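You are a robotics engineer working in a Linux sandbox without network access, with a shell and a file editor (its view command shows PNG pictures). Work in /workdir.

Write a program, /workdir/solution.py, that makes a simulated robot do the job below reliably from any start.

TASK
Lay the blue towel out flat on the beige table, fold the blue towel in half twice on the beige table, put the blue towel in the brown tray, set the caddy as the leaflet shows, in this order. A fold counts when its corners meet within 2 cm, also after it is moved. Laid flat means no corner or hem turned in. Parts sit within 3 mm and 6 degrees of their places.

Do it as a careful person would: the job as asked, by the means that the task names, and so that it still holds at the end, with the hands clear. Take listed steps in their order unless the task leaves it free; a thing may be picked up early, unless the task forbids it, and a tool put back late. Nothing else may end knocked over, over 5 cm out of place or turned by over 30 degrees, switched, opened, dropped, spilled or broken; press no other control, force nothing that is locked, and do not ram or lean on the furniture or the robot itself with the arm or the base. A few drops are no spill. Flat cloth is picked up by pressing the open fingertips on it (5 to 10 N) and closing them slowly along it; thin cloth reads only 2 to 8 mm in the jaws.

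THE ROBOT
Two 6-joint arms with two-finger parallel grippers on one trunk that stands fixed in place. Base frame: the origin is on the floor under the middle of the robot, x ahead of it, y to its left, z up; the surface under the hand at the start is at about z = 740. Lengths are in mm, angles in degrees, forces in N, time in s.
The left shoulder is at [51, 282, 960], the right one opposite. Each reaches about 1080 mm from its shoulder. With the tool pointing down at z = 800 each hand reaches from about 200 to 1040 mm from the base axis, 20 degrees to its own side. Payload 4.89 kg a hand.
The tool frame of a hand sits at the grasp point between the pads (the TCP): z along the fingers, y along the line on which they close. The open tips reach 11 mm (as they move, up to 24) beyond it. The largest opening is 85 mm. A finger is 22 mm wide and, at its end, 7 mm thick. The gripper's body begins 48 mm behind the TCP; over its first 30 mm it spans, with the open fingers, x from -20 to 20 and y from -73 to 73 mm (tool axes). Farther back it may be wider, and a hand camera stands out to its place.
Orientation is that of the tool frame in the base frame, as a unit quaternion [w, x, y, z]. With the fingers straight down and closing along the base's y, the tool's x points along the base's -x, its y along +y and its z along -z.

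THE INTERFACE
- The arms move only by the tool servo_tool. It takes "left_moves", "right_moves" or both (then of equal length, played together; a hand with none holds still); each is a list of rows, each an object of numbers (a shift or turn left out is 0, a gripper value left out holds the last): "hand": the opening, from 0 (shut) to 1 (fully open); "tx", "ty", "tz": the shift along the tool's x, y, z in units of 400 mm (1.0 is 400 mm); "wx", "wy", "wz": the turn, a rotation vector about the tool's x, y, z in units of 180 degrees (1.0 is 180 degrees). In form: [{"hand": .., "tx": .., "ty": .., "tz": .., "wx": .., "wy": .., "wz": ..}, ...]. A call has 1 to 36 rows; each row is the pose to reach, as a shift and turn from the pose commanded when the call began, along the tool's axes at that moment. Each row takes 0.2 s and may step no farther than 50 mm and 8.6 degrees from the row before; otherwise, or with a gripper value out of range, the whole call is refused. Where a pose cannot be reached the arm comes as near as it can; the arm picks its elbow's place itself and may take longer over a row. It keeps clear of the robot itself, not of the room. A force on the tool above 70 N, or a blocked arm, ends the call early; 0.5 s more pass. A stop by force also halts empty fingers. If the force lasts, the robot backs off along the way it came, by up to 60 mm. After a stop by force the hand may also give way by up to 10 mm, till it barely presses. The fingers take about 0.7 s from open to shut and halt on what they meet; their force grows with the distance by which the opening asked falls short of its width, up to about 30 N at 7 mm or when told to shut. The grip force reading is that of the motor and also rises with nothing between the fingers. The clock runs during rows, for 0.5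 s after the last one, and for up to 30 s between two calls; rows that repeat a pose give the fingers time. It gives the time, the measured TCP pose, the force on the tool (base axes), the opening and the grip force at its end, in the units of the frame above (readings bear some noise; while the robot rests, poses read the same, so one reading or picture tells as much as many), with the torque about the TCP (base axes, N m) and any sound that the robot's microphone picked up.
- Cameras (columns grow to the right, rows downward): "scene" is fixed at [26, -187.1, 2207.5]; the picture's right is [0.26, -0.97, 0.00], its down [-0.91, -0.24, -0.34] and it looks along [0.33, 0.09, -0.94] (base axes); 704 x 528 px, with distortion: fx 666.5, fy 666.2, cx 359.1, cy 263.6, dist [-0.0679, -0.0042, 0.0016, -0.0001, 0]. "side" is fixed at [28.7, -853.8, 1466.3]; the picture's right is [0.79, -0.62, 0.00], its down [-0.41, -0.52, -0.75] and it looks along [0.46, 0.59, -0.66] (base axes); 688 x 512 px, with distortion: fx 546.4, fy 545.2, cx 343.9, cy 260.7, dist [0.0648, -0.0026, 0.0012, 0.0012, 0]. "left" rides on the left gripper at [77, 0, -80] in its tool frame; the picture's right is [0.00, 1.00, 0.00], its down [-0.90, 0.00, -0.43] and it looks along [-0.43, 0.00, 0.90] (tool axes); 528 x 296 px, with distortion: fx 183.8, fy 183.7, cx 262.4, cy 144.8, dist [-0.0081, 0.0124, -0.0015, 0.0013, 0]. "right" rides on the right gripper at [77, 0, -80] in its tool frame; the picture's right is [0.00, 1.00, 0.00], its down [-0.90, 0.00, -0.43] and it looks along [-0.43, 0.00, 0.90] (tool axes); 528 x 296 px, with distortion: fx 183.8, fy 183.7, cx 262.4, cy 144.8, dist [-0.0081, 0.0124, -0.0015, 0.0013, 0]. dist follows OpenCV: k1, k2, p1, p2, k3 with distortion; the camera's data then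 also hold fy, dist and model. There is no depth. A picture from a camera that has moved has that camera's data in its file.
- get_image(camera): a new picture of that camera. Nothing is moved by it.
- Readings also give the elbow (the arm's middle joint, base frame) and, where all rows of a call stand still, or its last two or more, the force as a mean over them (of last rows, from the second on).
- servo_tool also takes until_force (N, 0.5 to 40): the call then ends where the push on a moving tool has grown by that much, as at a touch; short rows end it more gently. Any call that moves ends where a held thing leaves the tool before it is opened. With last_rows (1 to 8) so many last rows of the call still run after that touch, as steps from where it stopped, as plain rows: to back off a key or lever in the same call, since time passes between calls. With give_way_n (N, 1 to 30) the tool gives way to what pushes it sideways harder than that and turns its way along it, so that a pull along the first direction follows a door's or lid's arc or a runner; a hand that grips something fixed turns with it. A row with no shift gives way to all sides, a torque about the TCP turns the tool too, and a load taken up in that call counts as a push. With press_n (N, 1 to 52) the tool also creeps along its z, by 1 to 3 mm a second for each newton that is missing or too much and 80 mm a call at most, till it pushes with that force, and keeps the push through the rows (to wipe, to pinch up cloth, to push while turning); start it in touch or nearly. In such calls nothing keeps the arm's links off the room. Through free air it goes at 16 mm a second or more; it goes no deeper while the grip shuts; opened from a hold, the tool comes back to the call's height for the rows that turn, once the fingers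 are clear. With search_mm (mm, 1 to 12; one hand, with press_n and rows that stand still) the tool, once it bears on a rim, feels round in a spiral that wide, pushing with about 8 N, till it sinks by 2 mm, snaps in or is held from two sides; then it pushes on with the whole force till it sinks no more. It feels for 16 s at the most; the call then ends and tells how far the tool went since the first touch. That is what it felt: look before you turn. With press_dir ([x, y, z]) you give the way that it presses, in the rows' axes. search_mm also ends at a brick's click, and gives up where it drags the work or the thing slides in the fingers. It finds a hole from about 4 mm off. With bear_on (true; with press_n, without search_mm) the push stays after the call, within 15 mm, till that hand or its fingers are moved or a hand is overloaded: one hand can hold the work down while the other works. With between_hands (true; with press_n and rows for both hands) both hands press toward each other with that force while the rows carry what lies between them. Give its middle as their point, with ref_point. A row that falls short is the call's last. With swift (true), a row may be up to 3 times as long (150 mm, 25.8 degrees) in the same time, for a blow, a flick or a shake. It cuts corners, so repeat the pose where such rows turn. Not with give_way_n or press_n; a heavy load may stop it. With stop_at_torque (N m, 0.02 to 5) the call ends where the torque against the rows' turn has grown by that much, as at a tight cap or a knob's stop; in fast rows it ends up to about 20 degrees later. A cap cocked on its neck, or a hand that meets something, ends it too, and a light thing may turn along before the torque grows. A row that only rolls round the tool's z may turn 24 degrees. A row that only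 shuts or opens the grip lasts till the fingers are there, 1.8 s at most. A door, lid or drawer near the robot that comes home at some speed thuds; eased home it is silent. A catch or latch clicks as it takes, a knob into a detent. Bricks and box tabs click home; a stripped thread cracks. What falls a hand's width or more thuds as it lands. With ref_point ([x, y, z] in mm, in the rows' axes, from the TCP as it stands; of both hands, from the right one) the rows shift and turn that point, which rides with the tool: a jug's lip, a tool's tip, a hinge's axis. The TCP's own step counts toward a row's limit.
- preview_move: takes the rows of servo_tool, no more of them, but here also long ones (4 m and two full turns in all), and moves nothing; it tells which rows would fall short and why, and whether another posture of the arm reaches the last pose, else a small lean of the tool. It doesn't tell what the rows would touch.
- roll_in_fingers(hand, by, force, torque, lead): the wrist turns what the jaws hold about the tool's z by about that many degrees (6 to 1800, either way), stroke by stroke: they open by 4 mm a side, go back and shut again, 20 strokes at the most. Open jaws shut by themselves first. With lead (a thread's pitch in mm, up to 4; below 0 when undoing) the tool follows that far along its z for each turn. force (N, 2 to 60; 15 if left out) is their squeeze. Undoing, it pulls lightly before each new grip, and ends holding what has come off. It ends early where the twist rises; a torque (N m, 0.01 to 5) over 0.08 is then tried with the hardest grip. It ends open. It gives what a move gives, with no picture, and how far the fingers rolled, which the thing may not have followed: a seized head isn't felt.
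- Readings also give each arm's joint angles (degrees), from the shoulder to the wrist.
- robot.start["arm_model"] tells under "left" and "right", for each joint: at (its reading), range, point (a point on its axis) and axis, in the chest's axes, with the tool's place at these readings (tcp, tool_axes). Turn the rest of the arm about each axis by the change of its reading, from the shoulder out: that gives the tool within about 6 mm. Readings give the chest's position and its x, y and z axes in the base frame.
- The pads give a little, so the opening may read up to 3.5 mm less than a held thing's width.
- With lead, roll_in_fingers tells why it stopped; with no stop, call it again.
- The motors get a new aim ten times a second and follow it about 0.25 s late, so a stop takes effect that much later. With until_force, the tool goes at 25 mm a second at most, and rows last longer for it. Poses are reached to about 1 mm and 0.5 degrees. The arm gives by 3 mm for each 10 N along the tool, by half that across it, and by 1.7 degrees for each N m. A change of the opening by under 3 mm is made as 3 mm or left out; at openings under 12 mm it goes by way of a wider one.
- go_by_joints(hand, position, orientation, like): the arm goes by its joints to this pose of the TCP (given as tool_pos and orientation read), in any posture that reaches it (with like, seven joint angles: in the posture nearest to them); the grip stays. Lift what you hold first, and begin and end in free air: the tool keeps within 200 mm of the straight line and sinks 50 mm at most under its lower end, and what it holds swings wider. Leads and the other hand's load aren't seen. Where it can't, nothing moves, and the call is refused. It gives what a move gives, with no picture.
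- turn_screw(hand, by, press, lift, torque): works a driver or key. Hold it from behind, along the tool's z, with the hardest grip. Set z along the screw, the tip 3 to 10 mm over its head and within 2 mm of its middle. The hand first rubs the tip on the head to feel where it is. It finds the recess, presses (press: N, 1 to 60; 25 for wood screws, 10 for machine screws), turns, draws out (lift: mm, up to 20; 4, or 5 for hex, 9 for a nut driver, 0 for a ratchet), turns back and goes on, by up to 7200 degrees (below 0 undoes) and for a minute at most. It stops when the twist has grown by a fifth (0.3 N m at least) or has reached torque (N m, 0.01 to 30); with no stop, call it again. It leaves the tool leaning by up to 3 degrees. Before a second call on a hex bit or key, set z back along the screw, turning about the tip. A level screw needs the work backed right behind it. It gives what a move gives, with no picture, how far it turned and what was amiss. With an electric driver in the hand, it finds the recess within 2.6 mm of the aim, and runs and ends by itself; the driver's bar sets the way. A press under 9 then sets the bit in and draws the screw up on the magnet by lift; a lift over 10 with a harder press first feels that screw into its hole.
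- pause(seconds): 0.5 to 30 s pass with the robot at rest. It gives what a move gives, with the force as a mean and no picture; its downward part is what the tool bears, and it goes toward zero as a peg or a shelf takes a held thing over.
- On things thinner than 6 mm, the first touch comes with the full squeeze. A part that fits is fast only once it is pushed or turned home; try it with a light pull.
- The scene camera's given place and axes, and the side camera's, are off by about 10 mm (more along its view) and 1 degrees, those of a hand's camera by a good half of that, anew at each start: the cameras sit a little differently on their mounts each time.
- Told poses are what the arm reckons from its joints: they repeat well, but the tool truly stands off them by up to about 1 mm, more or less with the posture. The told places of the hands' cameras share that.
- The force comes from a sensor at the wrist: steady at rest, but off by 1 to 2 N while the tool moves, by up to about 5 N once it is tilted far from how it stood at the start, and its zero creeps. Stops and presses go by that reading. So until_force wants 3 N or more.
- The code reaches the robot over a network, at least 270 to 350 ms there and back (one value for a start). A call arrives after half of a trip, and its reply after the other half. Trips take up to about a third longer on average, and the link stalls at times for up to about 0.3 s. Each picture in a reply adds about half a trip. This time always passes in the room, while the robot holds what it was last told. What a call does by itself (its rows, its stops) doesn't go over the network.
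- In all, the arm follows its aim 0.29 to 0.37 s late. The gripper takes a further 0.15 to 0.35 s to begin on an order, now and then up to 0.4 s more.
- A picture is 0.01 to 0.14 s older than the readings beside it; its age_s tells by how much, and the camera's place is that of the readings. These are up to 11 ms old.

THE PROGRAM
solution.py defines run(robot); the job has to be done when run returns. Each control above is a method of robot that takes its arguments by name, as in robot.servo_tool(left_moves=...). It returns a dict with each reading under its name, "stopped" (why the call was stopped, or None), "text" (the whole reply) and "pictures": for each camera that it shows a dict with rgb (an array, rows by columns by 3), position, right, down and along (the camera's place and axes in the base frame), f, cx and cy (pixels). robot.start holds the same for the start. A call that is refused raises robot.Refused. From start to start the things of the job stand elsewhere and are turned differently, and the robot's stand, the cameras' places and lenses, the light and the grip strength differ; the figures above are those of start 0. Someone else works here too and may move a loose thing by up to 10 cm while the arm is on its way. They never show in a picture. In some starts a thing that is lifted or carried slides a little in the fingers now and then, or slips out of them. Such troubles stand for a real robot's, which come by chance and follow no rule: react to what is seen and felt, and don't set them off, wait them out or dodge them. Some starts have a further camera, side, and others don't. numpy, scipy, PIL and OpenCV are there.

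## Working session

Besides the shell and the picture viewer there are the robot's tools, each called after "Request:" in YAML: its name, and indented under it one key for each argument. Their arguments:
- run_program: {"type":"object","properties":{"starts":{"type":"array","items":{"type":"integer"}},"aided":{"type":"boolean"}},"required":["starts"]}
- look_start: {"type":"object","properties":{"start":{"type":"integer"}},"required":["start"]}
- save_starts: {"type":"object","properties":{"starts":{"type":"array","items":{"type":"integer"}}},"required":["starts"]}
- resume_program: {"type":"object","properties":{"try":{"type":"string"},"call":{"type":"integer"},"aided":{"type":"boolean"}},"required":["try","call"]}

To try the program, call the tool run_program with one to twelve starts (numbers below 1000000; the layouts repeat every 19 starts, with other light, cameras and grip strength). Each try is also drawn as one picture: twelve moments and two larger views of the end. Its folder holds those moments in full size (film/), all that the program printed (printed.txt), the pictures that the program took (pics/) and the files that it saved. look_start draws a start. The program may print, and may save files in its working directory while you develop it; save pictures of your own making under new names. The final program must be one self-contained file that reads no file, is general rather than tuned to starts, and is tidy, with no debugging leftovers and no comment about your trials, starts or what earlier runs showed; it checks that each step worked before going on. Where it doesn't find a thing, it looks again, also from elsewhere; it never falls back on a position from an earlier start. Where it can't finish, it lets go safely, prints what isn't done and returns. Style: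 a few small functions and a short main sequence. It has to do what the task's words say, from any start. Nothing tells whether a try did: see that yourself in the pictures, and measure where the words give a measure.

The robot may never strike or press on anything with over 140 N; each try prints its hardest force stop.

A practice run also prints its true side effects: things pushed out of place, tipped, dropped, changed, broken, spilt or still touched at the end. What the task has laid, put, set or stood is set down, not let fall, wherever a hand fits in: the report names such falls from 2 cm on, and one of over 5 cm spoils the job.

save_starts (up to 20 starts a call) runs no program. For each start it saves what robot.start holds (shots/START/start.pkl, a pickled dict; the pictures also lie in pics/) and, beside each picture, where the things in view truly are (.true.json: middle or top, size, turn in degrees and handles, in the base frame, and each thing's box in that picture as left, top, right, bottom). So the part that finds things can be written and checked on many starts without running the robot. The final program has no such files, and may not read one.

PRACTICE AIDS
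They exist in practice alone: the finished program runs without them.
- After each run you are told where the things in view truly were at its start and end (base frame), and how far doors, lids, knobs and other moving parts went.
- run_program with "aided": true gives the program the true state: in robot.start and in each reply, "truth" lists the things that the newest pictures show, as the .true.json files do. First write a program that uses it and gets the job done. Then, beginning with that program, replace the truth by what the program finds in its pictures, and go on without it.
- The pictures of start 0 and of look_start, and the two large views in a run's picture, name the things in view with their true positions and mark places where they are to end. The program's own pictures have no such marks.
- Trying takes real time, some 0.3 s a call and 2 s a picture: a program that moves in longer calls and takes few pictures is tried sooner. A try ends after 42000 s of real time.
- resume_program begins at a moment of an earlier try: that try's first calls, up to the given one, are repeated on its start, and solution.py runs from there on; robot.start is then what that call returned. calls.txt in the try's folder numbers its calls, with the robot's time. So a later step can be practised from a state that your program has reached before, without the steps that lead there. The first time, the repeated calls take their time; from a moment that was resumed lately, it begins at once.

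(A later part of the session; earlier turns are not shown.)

```bash
cd /workdir; ls; wc -l src/*.py solution.py
```

```text
__pycache__
an1.py
an10.py
an11.py
an12.py
an13.py
an14.py
an15.py
an16.py
an17.py
an2.py
an3.py
an4.py
an5.py
an6.py
an7.py
an8.py
an9.py
ca.py
cb.py
cl.py
cm.py
cons.py
ct.py
cz.py
depth.py
err9.pkl
err9b.pkl
exp
final
fl.py
ga.py
gb.py
hd.py
hs.py
hv.py
kin.py
lab.py
labc.py
lg.sh
lint.py
m1.py
m2.py
m3.py
m4.py
mk.sh
mkall.sh
mkfinal.py
mkresume.py
mock.py
moved.py
nf.py
pics
pk.py
reg.py
rp.py
runs
seq.py
shots
show.py
shut.py
solution.py
src
src_ctx10
src_ctx4
src_ctx5
src_ctx6
src_ctx7
src_ctx8
src_ctx9
start0
su.py
t.py
t1.py
t2.py
t3.py
t4.py
t5.py
t6.py
t7.py
t8.py
tl.sh
tr.py
truth.pkl
v
   204 src/base.py
    38 src/calib.py
    38 src/calib_klt.py
   112 src/cloth.py
    59 src/dev.py
   291 src/fold.py
    29 src/main.py
   237 src/parts.py
   149 src/room.py
   128 src/shapes.py
    19 src/top.py
   245 src/towel.py
   116 src/view.py
    42 src/view_old.py
  1473 solution.py
  3180 total
```

```bash
cd /workdir; cat src/fold.py
```

```text
# ---------------------------------------------------------------- seeing the layers

# The towel folded twice: where its corners meet, and the ways from there along its length and its width.
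Packet = namedtuple("Packet", "corner inward aside")
STRIP_SIDES, PACKET_SIDES = (143, 474), (147, 234)


def edge_beyond(view, place, way, band, z):
    """How far beyond a place the towel ends along a way, over a band that runs sideways from that place."""
    steps = np.arange(-55, 55, 0.5)
    lanes = place + steps[:, None, None] * way + np.linspace(0.2, 1, 15)[:, None] * band
    blue = sample(view.masks["blue"], view.pixels(lifted(lanes, z))) > 0.5
    edge = np.median(np.where(blue, steps[:, None], -99).max(0))
    if abs(edge) > 53:
        raise Trouble("the fold is not where it should be")
    return edge


def hem_depth(view, place, inward, side, z):
    """How far inward of a place the top layer's hem passes. It shows as the innermost sharp step to darker cloth."""
    depths, lanes, slopes = np.arange(34, -22, -0.5), np.linspace(5, 30, 14), np.linspace(-0.3, 0.3, 13)
    pixels = view.pixels(lifted(place + np.add.outer(depths, np.outer(slopes, lanes))[..., None] * inward + lanes[:, None] * side, z))
    light = np.log(sample(view.rgb[..., 2], pixels) + 2) - np.clip(sample(view.edges("blue"), pixels) + 0.5, 0, 1)
    sharp = ndimage.gaussian_filter1d(light, 6, 0, 1) - ndimage.gaussian_filter1d(light, 2, 0, 1)
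    steps = np.clip(sharp, -0.025, 0.04).mean(2).max(1)
    return depths[np.argmax((steps == ndimage.maximum_filter1d(steps, 9)) & (steps >= min(steps.max(), 0.014)))]


def layer_corners(room, hand, place, inward, aside, layers):
    """Look straight down on a corner of the folded towel. Returns the top layer's corner and the two outermost ones."""
    z, inwards = TABLE_Z + 6 * layers, np.array([inward, aside])
    cloth = Cloth(room, room.look_from(hand, place + aside * 68 + inward * 8, z + 65, heading(aside)), z - layers * 2)
    top = place = cloth.corner(place, inwards)
    for ways in (inwards, inwards[::-1]) * 2:
        top = top + ways[0] * hem_depth(cloth.view, top, *ways, z)
    rim = cloth.view.on_level(np.argwhere((np.abs(cloth.view.edges("blue")) < 0.6) * cloth.view.clear)[:, ::-1], cloth.z)
    rim = rim[np.argsort(np.linalg.norm(rim - place, axis=1))[:150]]
    seen = np.array([top, *rim[np.argmin(rim @ inwards.T @ [[2.2, 1], [1, 2.2]], 0)]])
    print("LAYERS", layers, hand, "seen", seen.round(1).tolist(), "in", inwards.round(3).tolist(), corners_now(room.rig))
    return seen


def hem_gap(room, hand, turn):
    """How far apart two corners lie after the first fold. A hidden lower corner is taken to lie where last seen."""
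    top, *outer = layer_corners(room, hand, turn.corner, -turn.way, turn.aside, 2)
    gap = max(size(place - top) for place in outer)
    print("GAP1", hand, "%.1f %.1f" % (gap, size(turn.corner - top)))
    return gap if gap > 6 else size(turn.corner - top)


def see_folded(room, place, z, layers, sides):
    """Look at the folded towel, which must have the outline that it has when its corners meet."""
    cloth = see_towel(room, place, z, 3 * layers + 1)
    print("OBLONG?", cloth.box()[1], "%.3f" % cloth.fill(), cloth.corners().reshape(4, 2).round().tolist())
    if np.any(np.abs(cloth.box()[1] - sides) > 24) or cloth.fill() < 0.82:
        raise Trouble("the folded towel is askew")
    return cloth


def see_packet(room, guess, layers):
    """Look at the towel folded twice. Returns it as a packet and as cloth, and how far apart its corners lie."""
    middle = guess.corner + np.array(PACKET_SIDES) / 2 @ (guess.aside, guess.inward)
    cloth, hand = see_folded(room, middle, 990, layers, PACKET_SIDES), room.nearer_hand(middle)
    corners = cloth.corners()
    index = min(np.ndindex(2, 2), key=lambda index: size(corners[index] - guess.corner))
    packet = Packet(corners[index], *sorted(sides_from(corners, *index), key=lambda way: way @ guess.aside))
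    gap = spatial.distance.pdist(layer_corners(room, hand, *packet, layers)).max()
    print("GAP2", hand, "%.1f" % gap, corners_now(room.rig))
    return packet, cloth, gap


# ---------------------------------------------------------------- folding the towel

# For an edge of so many layers: how far in it is pinched, and how far from its corner; how far its corner comes to
# lie beyond the fingertips and beside them once it is let go; how much higher than half its way it is swung.
Edge = namedtuple("Edge", "layers depth shift flap side slack")
HEM, STRIP_END = Edge(1, 41, 28, 45.5, 23.5, 8), Edge(2, 48, 47, 41, 44.5, 13)
STRIP_WIDTH = 139.0
# The second fold makes the inner layers creep out by twice this, so the first one lays its hem this far aside.
CREEP = 12.0
END = {"right": 0, "left": 1}
# A pinched edge on its way from start to end, near the corner that it is to meet; aside leads along the edge.
Turn = namedtuple("Turn", "start end corner way aside slack")


def pinch_edge(room, hand, corner, inward, aside, edge):
    """Pinch all layers of an edge, with the camera over their corner. Returns where the inner finger has pinned them."""
    shift = aside * edge.shift
    place = pinch(room, hand, corner + shift, inward, heading(aside), edge.depth, edge.layers,
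                  lambda cloth: cloth.corner(corner, (inward, aside)) + shift)
    return place + inward * edge.depth


def leading(hand, place, z, way, lean, width=0):
    """The pose that has the lower fingertip over a place, with the fingers leaning along their way."""
    return fingertip_at(hand, at(place, z), -way * np.sign(lean), width, way * lean)


def swing(hand, turn, z, lean):
    """The poses that carry a pinched edge over a peak, where the cloth hangs straight down to its crease."""
    stride = turn.end - turn.start
    peak, ahead = TABLE_Z + size(stride) / 2 + turn.slack, turn.way * (turn.slack - 5)
    return [leading(hand, turn.start + stride * run + ahead * up, z + (peak - z) * up, turn.way, 15 + (lean - 15) * run)
            for run, up in ((0.25, 0.5), (0.5, 1), (0.78, 0.55), (1, 0))]


def lay_edges(rig, spots, z, lean):
    """Open the hands at their (place, way) with the lower finger standing still, and draw them off the edge."""
    haul(rig, {hand: [leading(hand, place, z, way, lean)] for hand, (place, way) in spots.items()}, speed=60, hold=1)
    say(rig, "low %d" % lean, spots)
    peek(rig, "low", [*spots][-1])
    rig.move({hand: [leading(hand, place, z, way, lean, w) for w in np.linspace(17, 72 if lean > 0 else 45, 7 if lean > 0 else 4)]
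              for hand, (place, way) in spots.items()}, hold=2)
    way_out = ((0, 10), (30, 18), (35, 80)) if lean > 0 else ((42, 30), (50, 90))
    rig.move({hand: [Pose(rig.aim[hand].pos + at(way * run, up)) for run, up in way_out] for hand, (_, way) in spots.items()}, speed=70)


def follow(view, turn, z):
    """The turn, shifted along with the lower corner as this view shows it."""
    corner = turn.corner + turn.way * edge_beyond(view, turn.corner, turn.way, turn.aside * 22, z)
    slid = corner - turn.aside * edge_beyond(view, corner, -turn.aside, -turn.way * 20, z) - turn.corner
    return turn._replace(start=turn.start + slid, end=turn.end + slid, corner=turn.corner + slid)


def close_in(room, turns, edge, z, lean):
    """Bring the held edge over the lower corners, which slide easily. Returns the turns, and how taut each fold is."""
    for again in (True, True, True, False):
        views = {hand: room.look(hand) for hand in turns}
        turns, old = {hand: follow(views[hand], turn, TABLE_Z + 3 * edge.layers) for hand, turn in turns.items()}, turns
        slid = {hand: turns[hand].corner - old[hand].corner for hand in turns}
        print("FOLLOW", edge.layers, {h: (slid[h].round(1).tolist(), t.corner.round(1).tolist(), t.end.round(1).tolist()) for h, t in turns.items()}, corners_now(room.rig))
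        if not again or max(map(size, slid.values())) < 2.6:
            break
        haul(room.rig, {hand: [leading(hand, turn.end, z, turn.way, lean)] for hand, turn in turns.items()}, speed=60, hold=1)
    if edge is HEM:
        return turns, {hand: edge_beyond(views[hand], turn.corner - turn.way * STRIP_WIDTH, -turn.way, turn.aside * 35, TABLE_Z + 6)
                       for hand, turn in turns.items()}
    return turns, {hand: 12 * (slid[hand] @ turn.way > 2.6) for hand, turn in turns.items()}


def turn_over(room, turns, edge, lean):
    """Swing the pinched edge over, anew if its crease lies wrong, and lay it down. Returns the turns as they ended."""
    z, back = TABLE_Z + 8 + 12 * edge.layers, dict.fromkeys(turns, [])
    for again in (True, True, False):
        haul(room.rig, {hand: back[hand] + swing(hand, turn, z, lean) for hand, turn in turns.items()}, speed=120, hold=1)
        turns, taut = close_in(room, turns, edge, z, lean)
        print("TAUT", edge.layers, {h: float(t) for h, t in taut.items()}, [float(t.slack) for t in turns.values()])
        if not again or all(-6 <= excess <= 4.5 for excess in taut.values()):
            break
        back = {hand: swing(hand, turn, z, lean)[2:0:-1] for hand, turn in turns.items()}
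        turns = {hand: turn._replace(slack=turn.slack + 0.8 * np.clip(taut[hand], -15, 15)) for hand, turn in turns.items()}
    lay_edges(room.rig, {hand: (turn.end, turn.way) for hand, turn in turns.items()}, TABLE_Z + 8 + 8 * edge.layers, lean)
    return turns


def fold_lengthwise(room, corners, toward):
    """Lay the far hem on the near one with both hands, a little toward one hand's side. Returns the strip's corners."""
    turns = {}
    for hand in HANDS:
        (aside, way), near, ahead = sides_from(corners, 1, END[hand]), corners[0, END[hand]], SIDE[hand] * SIDE[toward]
        start = pinch_edge(room, hand, corners[1, END[hand]], way, aside, HEM)
        turns[hand] = Turn(start, near + aside * (HEM.side - ahead * CREEP) - way * (HEM.flap - ahead * 3), near, way, aside, HEM.slack)
    turns = turn_over(room, turns, HEM, 15)
    room.open_corner = turns[toward].corner
    if any(hem_gap(room, hand, turn) > 18.5 for hand, turn in turns.items()):
        raise Trouble("the corners of the first fold don't meet")
    return see_folded(room, (3 * corners[0] + corners[1]).mean(0) / 4, 1030, 2, STRIP_SIDES).corners()


def fold_across(room, corners, hand):
    """Lay the strip's other end on the one on this hand's side. Returns the packet."""
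    way, aside = sides_from(corners, 0, END[OTHER[hand]])
    slide = -way * np.clip(80 - clearance(room, corners[0, END[hand]] + aside * 58), 0, 60)
    room.stand_by(OTHER[hand])
    start = pinch_edge(room, hand, corners[0, END[OTHER[hand]]], way, aside, STRIP_END) + slide
    haul(room.rig, {hand: [leading(hand, start, TABLE_Z + 22, way, 15)]})
    corner = corners[0, END[hand]] + slide
    turn = Turn(start, corner + aside * STRIP_END.side - way * STRIP_END.flap, corner, way, aside, STRIP_END.slack)
    corner = room.open_corner = turn_over(room, {hand: turn}, STRIP_END, -35)[hand].corner
    packet, _, gap = see_packet(room, Packet(corner, -way, aside), 4)
    if gap > 17.5:
        raise Trouble("the corners of the second fold don't meet")
    return packet


def fold_twice(room, corners):
    hand = min(HANDS, key=lambda hand: max(distance(hand, corner) for corner in corners[0]) + 60 * SIDE[hand])
    return fold_across(room, fold_lengthwise(room, corners, hand), hand)


# ---------------------------------------------------------------- putting the towel in the tray

# Where the inner finger stands on the packet to lift it: how far inward of its corners, and how far aside.
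PIN = np.array([107.0, 55.0])
# The fingertips' way into the tray, as (run from its middle, height over its floor, lean). It lays the folded end
# first and goes back at the last, so that the loose end is not tucked under.
LANDING = ((-121, 135, 0), (-95, 112, 10), (-20, 70, 35), (8, 55, 35), (-17, 28, 35), (-17, 28, 0))
TRAY_FLOOR = TABLE_Z + 5


def spread_loop(rig, hand, pin, inward, width=0, drag=0):
    """Press the fingertips down at a loop of the packet, open them with the inner one standing, and drag it on."""
    rig.move({hand: [fingertip_at(hand, at(pin, TABLE_Z + 7), inward, width, np.zeros(2))]}, speed=30, until_force=3.5)
    z = rig.aim[hand].pos[2] - tip_reach(width)
    say(rig, "pressed %.1f" % z, [hand])
    opening = [fingertip_at(hand, at(pin, z), inward, wider, np.zeros(2)) for wider in np.linspace(max(width, 20), OPEN, 5)]
    rig.move({hand: opening}, speed=22, press_n=4)
    peek(rig, "opened", hand)
    rig.go(hand, rig.aim[hand].pos - at(inward, 0) * drag, speed=30, press_n=4)
    rig.go(hand, rig.aim[hand].pos + UP * 70, speed=70)


def grip_packet(room, hand, packet):
    """Pinch a loop of all the packet's layers from above, near its loose end. Returns where the inner finger stood."""
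    corner, inward, aside = packet
    for _ in range(3):
        cloth = Cloth(room, room.look_from(hand, corner + aside * 58 + inward * 30, TRAVEL_Z, heading(aside)), TABLE_Z + 13)
        corner = cloth.corner(corner, (inward, aside))
        pin = corner + PIN @ (inward, aside)
        closing = [fingertip_at(hand, at(pin, TABLE_Z + 13), inward, width, np.zeros(2)) for width in np.linspace(OPEN, 30, 4)]
        gather(room.rig, hand, *closing)
        if room.rig.width(hand) > 15:
            return pin
        spread_loop(room.rig, hand, pin, inward)
    raise Trouble("the fingers don't catch all layers of the folded towel")


def lay_in_tray(room, hand, packet):
    """Lift the packet, turn it, and lay it lengthwise in the tray. Returns how it should lie there."""
    rig, way = room.rig, along(wrap(room.poses[TRAY][2], 180))
    start, turn = grip_packet(room, hand, packet), wrap(heading(-way) - heading(packet.inward))
    aside = along(heading(packet.aside) + turn)
    lane = room.poses[TRAY][:2] + aside * (PIN[1] - STRIP_WIDTH / 2)
    haul(rig, {hand: [*(upright(start + packet.inward * run, z) for run, z in ((10, 850), (45, 945))),
                      upright(lane + way * LANDING[0][0], 945, rig.aim[hand].yaw + turn)]}, hold=4)
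    peek(rig, "hung", hand)
    path = [fingertip_at(hand, at(lane + way * run, TRAY_FLOOR + z), way, 0, way * lean) for run, z, lean in LANDING]
    haul(rig, {hand: path[:4]}, speed=90, hold=3)
    peek(rig, "over", hand)
    haul(rig, {hand: path[4:]}, speed=50, hold=1)
    peek(rig, "low", hand)
    spread_loop(rig, hand, lane + way * LANDING[-1][0], -way, drag=32)
    room.open_corner = lane + way * (LANDING[-1][0] + 32 + PIN[0]) - aside * PIN[1]
    return Packet(room.open_corner, -way, aside)


def is_tucked(cloth, gap):
    """Whether a lower layer is turned under: it then leaves a notch, or doesn't show beside the top one."""
    return cloth.notch() > 13 or gap < 4.5


def smooth_hump(room, hand, packet, lack):
    """Stand the fingertips on both slopes of a hump near the packet's loose end, and open them by the length it lacks."""
    corner, inward, aside = packet
    width = OPEN - lack - 9
    pin = corner + inward * (width + 31) + aside * STRIP_WIDTH / 2
    room.stand_by(OTHER[hand])
    room.travel(hand, pin - inward * width / 2, 840, heading(aside), width)
    spread_loop(room.rig, hand, pin, inward, width)
    return packet._replace(corner=corner - inward * lack)


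def put_in_tray(room, packet):
    """Put the packet in the tray and smooth it. It must lie clear of the walls, with its corners together."""
    room.stand_by("left")
    tray = room.locate("right", TRAY, 0, 1100)
    hand = room.nearer_hand(packet.corner, tray + (100, 0, 0))
    room.stand_by(OTHER[hand])
    print("CARRY (0) t=%.0f" % room.rig.state["time"], corners_now(room.rig))
    packet, cloth, gap = see_packet(room, lay_in_tray(room, hand, packet), 5)
    lack = PACKET_SIDES[1] - cloth.box()[1][1]
    if lack > 6 and not is_tucked(cloth, gap):
        _, cloth, gap = see_packet(room, smooth_hump(room, hand, packet, lack), 5)
    print("CARRIED", corners_now(room.rig))
    room.poses[TRAY] = fit(cloth.view, TRAY, tray, TABLE_Z)[:3]
    if gap > 18 or is_tucked(cloth, gap) or max(gap_to(room, TRAY, place) for place in cloth.outline) > -5:
        raise Trouble("the towel doesn't lie neatly in the tray")


def stow_towel(room):
    """Lay the towel flat, fold it twice and put it in the tray; if a step goes wrong, begin again."""
    for _ in range(9):
        print("ROUND t=%.0f" % room.rig.state["time"])
        corners = lay_flat(room)
        try:
            return put_in_tray(room, fold_twice(room, corners))
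        except Trouble as trouble:
            put_down(room, trouble)
    raise Trouble("the towel could not be folded and put in the tray")
```

```bash
cd /workdir; cat src/base.py src/room.py
```

```text
"""Lay the towel flat, fold it twice, put it in the tray, and set the caddy as its leaflet shows.

The hand cameras find the things by colour and outline. Each step is checked by eye or by feel, and done anew if it failed.
Lengths are in mm and angles in degrees, in the robot's base frame.
"""
import contextlib
import copy
import itertools
import math
from collections import namedtuple

import cv2
import numpy as np
from scipy import ndimage, optimize, spatial
from scipy.spatial.transform import Rotation

HANDS = ("left", "right")
SIDE = {"left": 1, "right": -1}
OTHER = {"left": "right", "right": "left"}
ARM_BASE = {"left": np.array([60.0, 420.0]), "right": np.array([60.0, -420.0])}
UP = np.array([0.0, 0.0, 1.0])
TABLE_Z = 740.0
OPEN = 85.0
NEAREST = 285.0


class Trouble(Exception):
    """A step that could not be done."""


# ---------------------------------------------------------------- geometry

def size(v):
    return float(np.linalg.norm(v))


def unit(v):
    return np.asarray(v, float) / max(size(v), 1e-9)


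def at(xy, z):
    return np.array([xy[0], xy[1], z], float)


def lifted(places, z):
    return np.concatenate([places, np.full_like(places[..., :1], z)], -1)


def heading(v):
    return math.degrees(math.atan2(v[1], v[0]))


def along(angle):
    return np.array([math.cos(math.radians(angle)), math.sin(math.radians(angle))])


def across(v):
    return np.array([-v[1], v[0]])


def wrap(angle, period=360.0):
    return (angle + period / 2) % period - period / 2


def rotation(degrees):
    return Rotation.from_rotvec(np.radians(degrees)).as_matrix()


def tool_axes(yaw, lean):
    """Fingers down, turned by yaw, then swung so that the tips lean along the level vector lean (degrees)."""
    return rotation([lean[1], -lean[0], 0]) @ rotation(UP * yaw) @ np.diag([-1.0, 1.0, -1.0])


def tip_reach(width):
    """How far the fingertips stand beyond the TCP at this opening."""
    return 24.0 - 57.15 + math.sqrt(57.15 ** 2 - (width / 2 - 5.5) ** 2)


def bearing(hand, point):
    return heading(np.asarray(point[:2]) - ARM_BASE[hand])


def distance(hand, point):
    return size(np.asarray(point[:2]) - ARM_BASE[hand])


def reaches(hand, pos, lean):
    """Whether the wrist is then neither too near the arm's base nor too far from the shoulder."""
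    wrist = pos - 242 * tool_axes(0, lean)[:, 2]
    cos, sin = along(lean @ along(bearing(hand, wrist)))
    out = math.sqrt(max(distance(hand, wrist) ** 2 - 127 ** 2, 0)) - 100 * cos
    return distance(hand, wrist) >= NEAREST - 3 and math.hypot(out, wrist[2] - 100 * sin - 960) < 795


def lean_to_reach(hand, pos, lean):
    """The lean nearest to the wished one with which the arm reaches this point."""
    leans = (lean + along(bearing(hand, pos)) * extra for extra in sorted(range(-45, 76), key=abs))
    return next((other for other in leans if reaches(hand, pos, other)), lean)


# ---------------------------------------------------------------- motion

Pose = namedtuple("Pose", "pos yaw lean width", defaults=(None,) * 4)


def upright(place, z, yaw=None, width=None):
    return Pose(at(place, z), yaw, np.zeros(2), width)


class Rig:
    """The robot, moved by poses in the base frame. A pose's fields left as None keep their value."""

    def __init__(self, robot):
        self.robot = robot
        self.state = dict(robot.start)
        self.aim = {h: Pose(yaw=0.0, width=OPEN) for h in HANDS}
        self.aim = {h: self.commanded(h) for h in HANDS}

    def position(self, hand):
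        return np.array(self.state[hand + "_tool_pos"], float)

    def axes(self, hand):
        return Rotation.from_quat(np.roll(self.state[hand + "_orientation"], -1)).as_matrix()

    def width(self, hand):
        return self.state[hand + "_gripper_width"]

    def force(self, hand):
        return np.array(self.state[hand + "_contact_force"], float)

    def commanded(self, hand):
        """The pose that the motors aim at: the measured one, less what the arm gives under load."""
        axes, last = self.axes(hand), self.aim[hand]
        push = axes.T @ self.force(hand)
        give = axes @ (push * (0.15, 0.15, 0.3)) * (size(push) > 3)
        lean = unit(axes[:2, 2]) * math.degrees(math.atan2(size(axes[:2, 2]), -axes[2, 2]))
        yaw = heading(rotation([-lean[1], lean[0], 0]) @ -axes[:, 0])
        return Pose(self.position(hand) - give, last.yaw + wrap(yaw - last.yaw), lean, last.width)

    def legs(self, hand, poses):
        chain = [self.aim[hand]]
        for pose in poses:
            full = Pose(*(old if new is None else np.array(new, float) for old, new in zip(chain[-1], pose)))
            chain.append(full if pose.pos is None else full._replace(lean=lean_to_reach(hand, full.pos, full.lean)))
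        return list(zip(chain, chain[1:]))

    def rows(self, hand, steps):
        origin, axes = self.commanded(hand).pos, self.axes(hand)
        rows = []
        for step in steps:
            shift = axes.T @ (step.pos - origin) / 400
            spin = Rotation.from_matrix(axes.T @ tool_axes(step.yaw, step.lean)).as_rotvec() / math.pi
            values = [*shift, *spin, np.clip(step.width / OPEN, 0, 1)]
            rows.append(dict(zip(("tx", "ty", "tz", "wx", "wy", "wz", "hand"), map(float, values))))
        return rows

    def move(self, paths, speed=210.0, jaw_speed=500.0, hold=0, **options):
        """Take the hands through their lists of poses together. Returns why they fell short, or None."""
        legs = {h: self.legs(h, poses) for h, poses in paths.items()}
        counts = [max(row_count(a, b, speed, jaw_speed) for a, b in group) for group in zip(*legs.values())]
        steps = {h: [Pose(*(x + (y - x) * k / n for x, y in zip(a, b))) for (a, b), n in zip(legs[h], counts) for k in range(1, n + 1)]
                 for h in legs}
        for first in range(0, sum(counts) + hold, 36):
            part = {h: (s + s[-1:] * hold)[first:first + 36] for h, s in steps.items()}
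            try:
                self.state.update(self.robot.servo_tool(**{h + "_moves": self.rows(h, s) for h, s in part.items()}, **options))
            except self.robot.Refused as refusal:
                self.aim.update({h: self.commanded(h) for h in part})
                return f"a move was refused ({refusal})"
            why = self.settle({h: s[-1] for h, s in part.items()}, "press_n" in options)
            if why:
                return why
        return None

    def settle(self, goals, pressed):
        """Note where the hands stand after a call, and tell why if that is not at their goals."""
        why = self.state["stopped"]
        for hand in HANDS:
            goal = self.aim[hand] = goals.get(hand, self.aim[hand])
            true = self.commanded(hand)
            short = size(true.pos - goal.pos) > 7 or size([true.yaw - goal.yaw, *(true.lean - goal.lean)]) > 3
            if short or hand in goals and (pressed or self.state["stopped"]):
                self.aim[hand] = true._replace(yaw=wrap(true.yaw))
            if short and hand in goals and not pressed:
                why = why or f"the {hand} arm fell short"
        return why

    def reach(self, paths, **options):
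        """Move through free air, where falling short is a trouble."""
        why = self.move(paths, **options)
        if why:
            raise Trouble(why)

    def go(self, hand, pos=None, yaw=None, lean=None, width=None, **options):
        return self.move({hand: [Pose(pos, yaw, lean, width)]}, **options)

    def picture(self, camera):
        self.state.update(self.robot.get_image(camera=camera))
        return self.state["pictures"][camera]


def row_count(a, b, speed, jaw_speed):
    swing = size([b.yaw - a.yaw, size(b.lean - a.lean)])
    return max(1, math.ceil(max(size(b.pos - a.pos) / speed, swing / 36, abs(b.width - a.width) / jaw_speed) / 0.2 - 1e-6))


# ---------------------------------------------------------------- the room

TRAVEL_Z = 900.0
TABLE_LENGTH, TOWEL_WIDTH, TOWEL_LENGTH = 1290.0, 270.0, 455.0
PARTS = (MUG, JAR, LID, DISH, SOAP)


def in_reach(hand, place, least=360, most=780):
    return ARM_BASE[hand] + along(bearing(hand, place)) * np.clip(distance(hand, place), least, most)


def table_corners(view):
    """The least and the greatest x and y of the table top in a view."""
    chart = Chart((700, 0), 1100, 5.0)
    top = ndimage.binary_opening(view.plan(view.masks["beige"], chart, TABLE_Z) > 0.5, iterations=4)
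    labels = ndimage.label(ndimage.binary_dilation(top, iterations=10))[0]
    if top.sum() < 4000:
        raise Trouble("the table is not in view")
    return np.percentile(chart.grid[top & (labels == np.bincount(labels[top]).argmax())], [0.3, 99.7], axis=0)


class Room:
    """The robot and what it has found out about the table."""

    def __init__(self, robot):
        self.rig = Rig(robot)
        self.mounts = {hand: np.zeros(6) for hand in HANDS}
        self.poses, self.feet = {}, dict.fromkeys((CADDY, TRAY, *PARTS), TABLE_Z)
        self.table = self.zone = self.open_corner = None
        self.beige, self.shunned, self.sag = {}, [], 0.0

    def look(self, hand):
        view = View(self.rig.picture(hand), self.beige.get(hand), self.rig.width(hand))
        self.beige[hand] = view.beige
        return view.mounted(self.mounts[hand])

    def travel(self, hand, place, z, yaw=None, width=None):
        """Take an empty hand over the things on the table to a new place."""
        here = self.rig.aim[hand].pos
        path = [Pose(at(here, TRAVEL_Z))] * int(here[2] < TRAVEL_Z - 10)
        path += [upright(place, max(z, TRAVEL_Z), yaw, width)] + [upright(place, z)] * int(z < TRAVEL_Z)
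        self.rig.reach({hand: path}, hold=1)

    def look_from(self, hand, place, z, yaw=0.0):
        self.travel(hand, place, z, yaw, OPEN)
        return self.look(hand)

    def nearer_hand(self, *places):
        return min(HANDS, key=lambda hand: max(distance(hand, place) for place in places))

    def post(self, hand):
        """Where a hand overlooks its own side of the table."""
        return in_reach(hand, (self.table[0, 0] + 170, self.table[:, 1].mean() + SIDE[hand] * 380))

    def stand_by(self, hand):
        """Take a hand out of the other one's way."""
        place = in_reach(hand, (430, self.table[:, 1].mean() + SIDE[hand] * 530), 330)
        if size(self.rig.aim[hand].pos - at(place, 1050)) > 20:
            self.travel(hand, place, 1050, 0.0)

    def overviews(self, hand):
        """Views of this hand's side of the table, from one place after another."""
        for shift, yaw in (((0, 0), 0), ((60, 210), 0), ((-40, -150), -30), ((100, -260), 0), ((40, 60), 30)):
            yield self.look_from(hand, in_reach(hand, self.post(hand) + np.multiply(shift, (1, SIDE[hand]))), 1100, yaw * SIDE[hand])

    def search(self, hand, shape):
        """Look for a thing all over the table."""
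        views = []
        for view in self.overviews(hand):
            views.append(view)
            least = 0.85 if shape in PARTS and len(views) < 4 else 0.55
            pose = spot(views, shape, self.poses.get(shape, at(self.post(hand), 0)), 700, self.feet[shape], least)
            if pose is not None:
                return pose
        raise Trouble(f"the {shape.name} is not to be found")

    def locate(self, hand, shape, yaw, z=TRAVEL_Z):
        """Find a thing's exact pose from above it, and search for it if it is no longer there."""
        for _ in range(4):
            old = self.poses[shape]
            pose = spot([self.look_from(hand, old, z, yaw)], shape, old, 160, self.feet[shape])
            self.poses[shape] = self.search(hand, shape) if pose is None else pose
            if pose is not None and size(pose[:2] - old[:2]) < 25:
                return pose
        raise Trouble(f"the {shape.name} is not clearly seen")

    def calibrate(self, hand, shape, z):
        """Find a thing and, by looking at it from all round, how the hand's camera sits."""
        for _ in range(3):
            pose = self.poses[shape] = self.search(hand, shape)
            views = [self.look(hand)]
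            for yaw, rise, lean in ((-70, 0, 0), (-25, 110, 18), (20, 0, 0), (75, 50, 0)):
                place = pose[:2] + along(yaw) * (20 - 5 * lean)
                self.rig.move({hand: [Pose(at(place, z + rise), yaw, along(yaw) * lean)]}, hold=1)
                views.append(self.look(hand))
            error = mount_error(views, shape, pose)
            if error is not None:
                self.mounts[hand] = error
                return [view.mounted(error) for view in views]
        raise Trouble(f"the {hand} camera's views of the {shape.name} disagree")


def footprint(room, shape):
    return posed(shape.points, room.poses[shape], 0)[:, :2]


def gap_to_hull(places, place):
    """How far a place is from the hull of some others; below 0 within it."""
    return -cv2.pointPolygonTest(cv2.convexHull(places.astype(np.float32)), tuple(map(float, place)), True)


def gap_to(room, shape, place):
    return gap_to_hull(footprint(room, shape), place)


def back_limit(room):
    """The x beyond which the hands might meet the leaflet, which stands behind the caddy."""
    return footprint(room, CADDY)[:, 0].max()


def survey(room):
    """Find the table and everything on it, and choose where the towel is to lie."""
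    room.table = table_corners(View(room.rig.picture("scene")))
    room.rig.move({hand: [Pose(at(room.rig.aim[hand].pos, 1100)), upright(room.post(hand), 1100)] for hand in HANDS})
    views = room.calibrate("right", TRAY, 990)
    room.poses[TRAY] = spot(views, TRAY, room.poses[TRAY], 50, least=0)
    room.stand_by("right")
    views = room.calibrate("left", CADDY, 910)
    room.poses[CADDY] = facing_the_mug(views[3], spot(views, CADDY, room.poses[CADDY], 50, least=0))
    views += itertools.islice(room.overviews("left"), 3)
    for shape in PARTS:
        pose = spot(views, shape, at(room.post("left"), 0), 600)
        room.poses[shape] = room.search("left", shape) if pose is None else pose
    edge = table_corners(room.look_from("left", in_reach("left", room.post("left") - (110, 60)), 1100))
    room.table[0], room.table[1, 1] = (edge[0, 0], edge[1, 1] - TABLE_LENGTH), edge[1, 1]
    room.zone = towel_zone(room)


def nearest_x(y, half):
    """How near to the robot both hands get, fingers down, this far to either side of y."""
    return max(ARM_BASE[h][0] + math.sqrt(max(NEAREST ** 2 - (y + SIDE[h] * half - ARM_BASE[h][1]) ** 2, 0)) for h in HANDS)


def towel_zone(room):
    """The middle of the flat towel: between tray and caddy, and as near the robot as the arms can work."""
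    y = (footprint(room, TRAY)[:, 1].max() + footprint(room, CADDY)[:, 1].min()) / 2 + 8
    return np.array([max(room.table[0, 0] + 45, nearest_x(y, 200) - 30) + TOWEL_WIDTH / 2, y])
```

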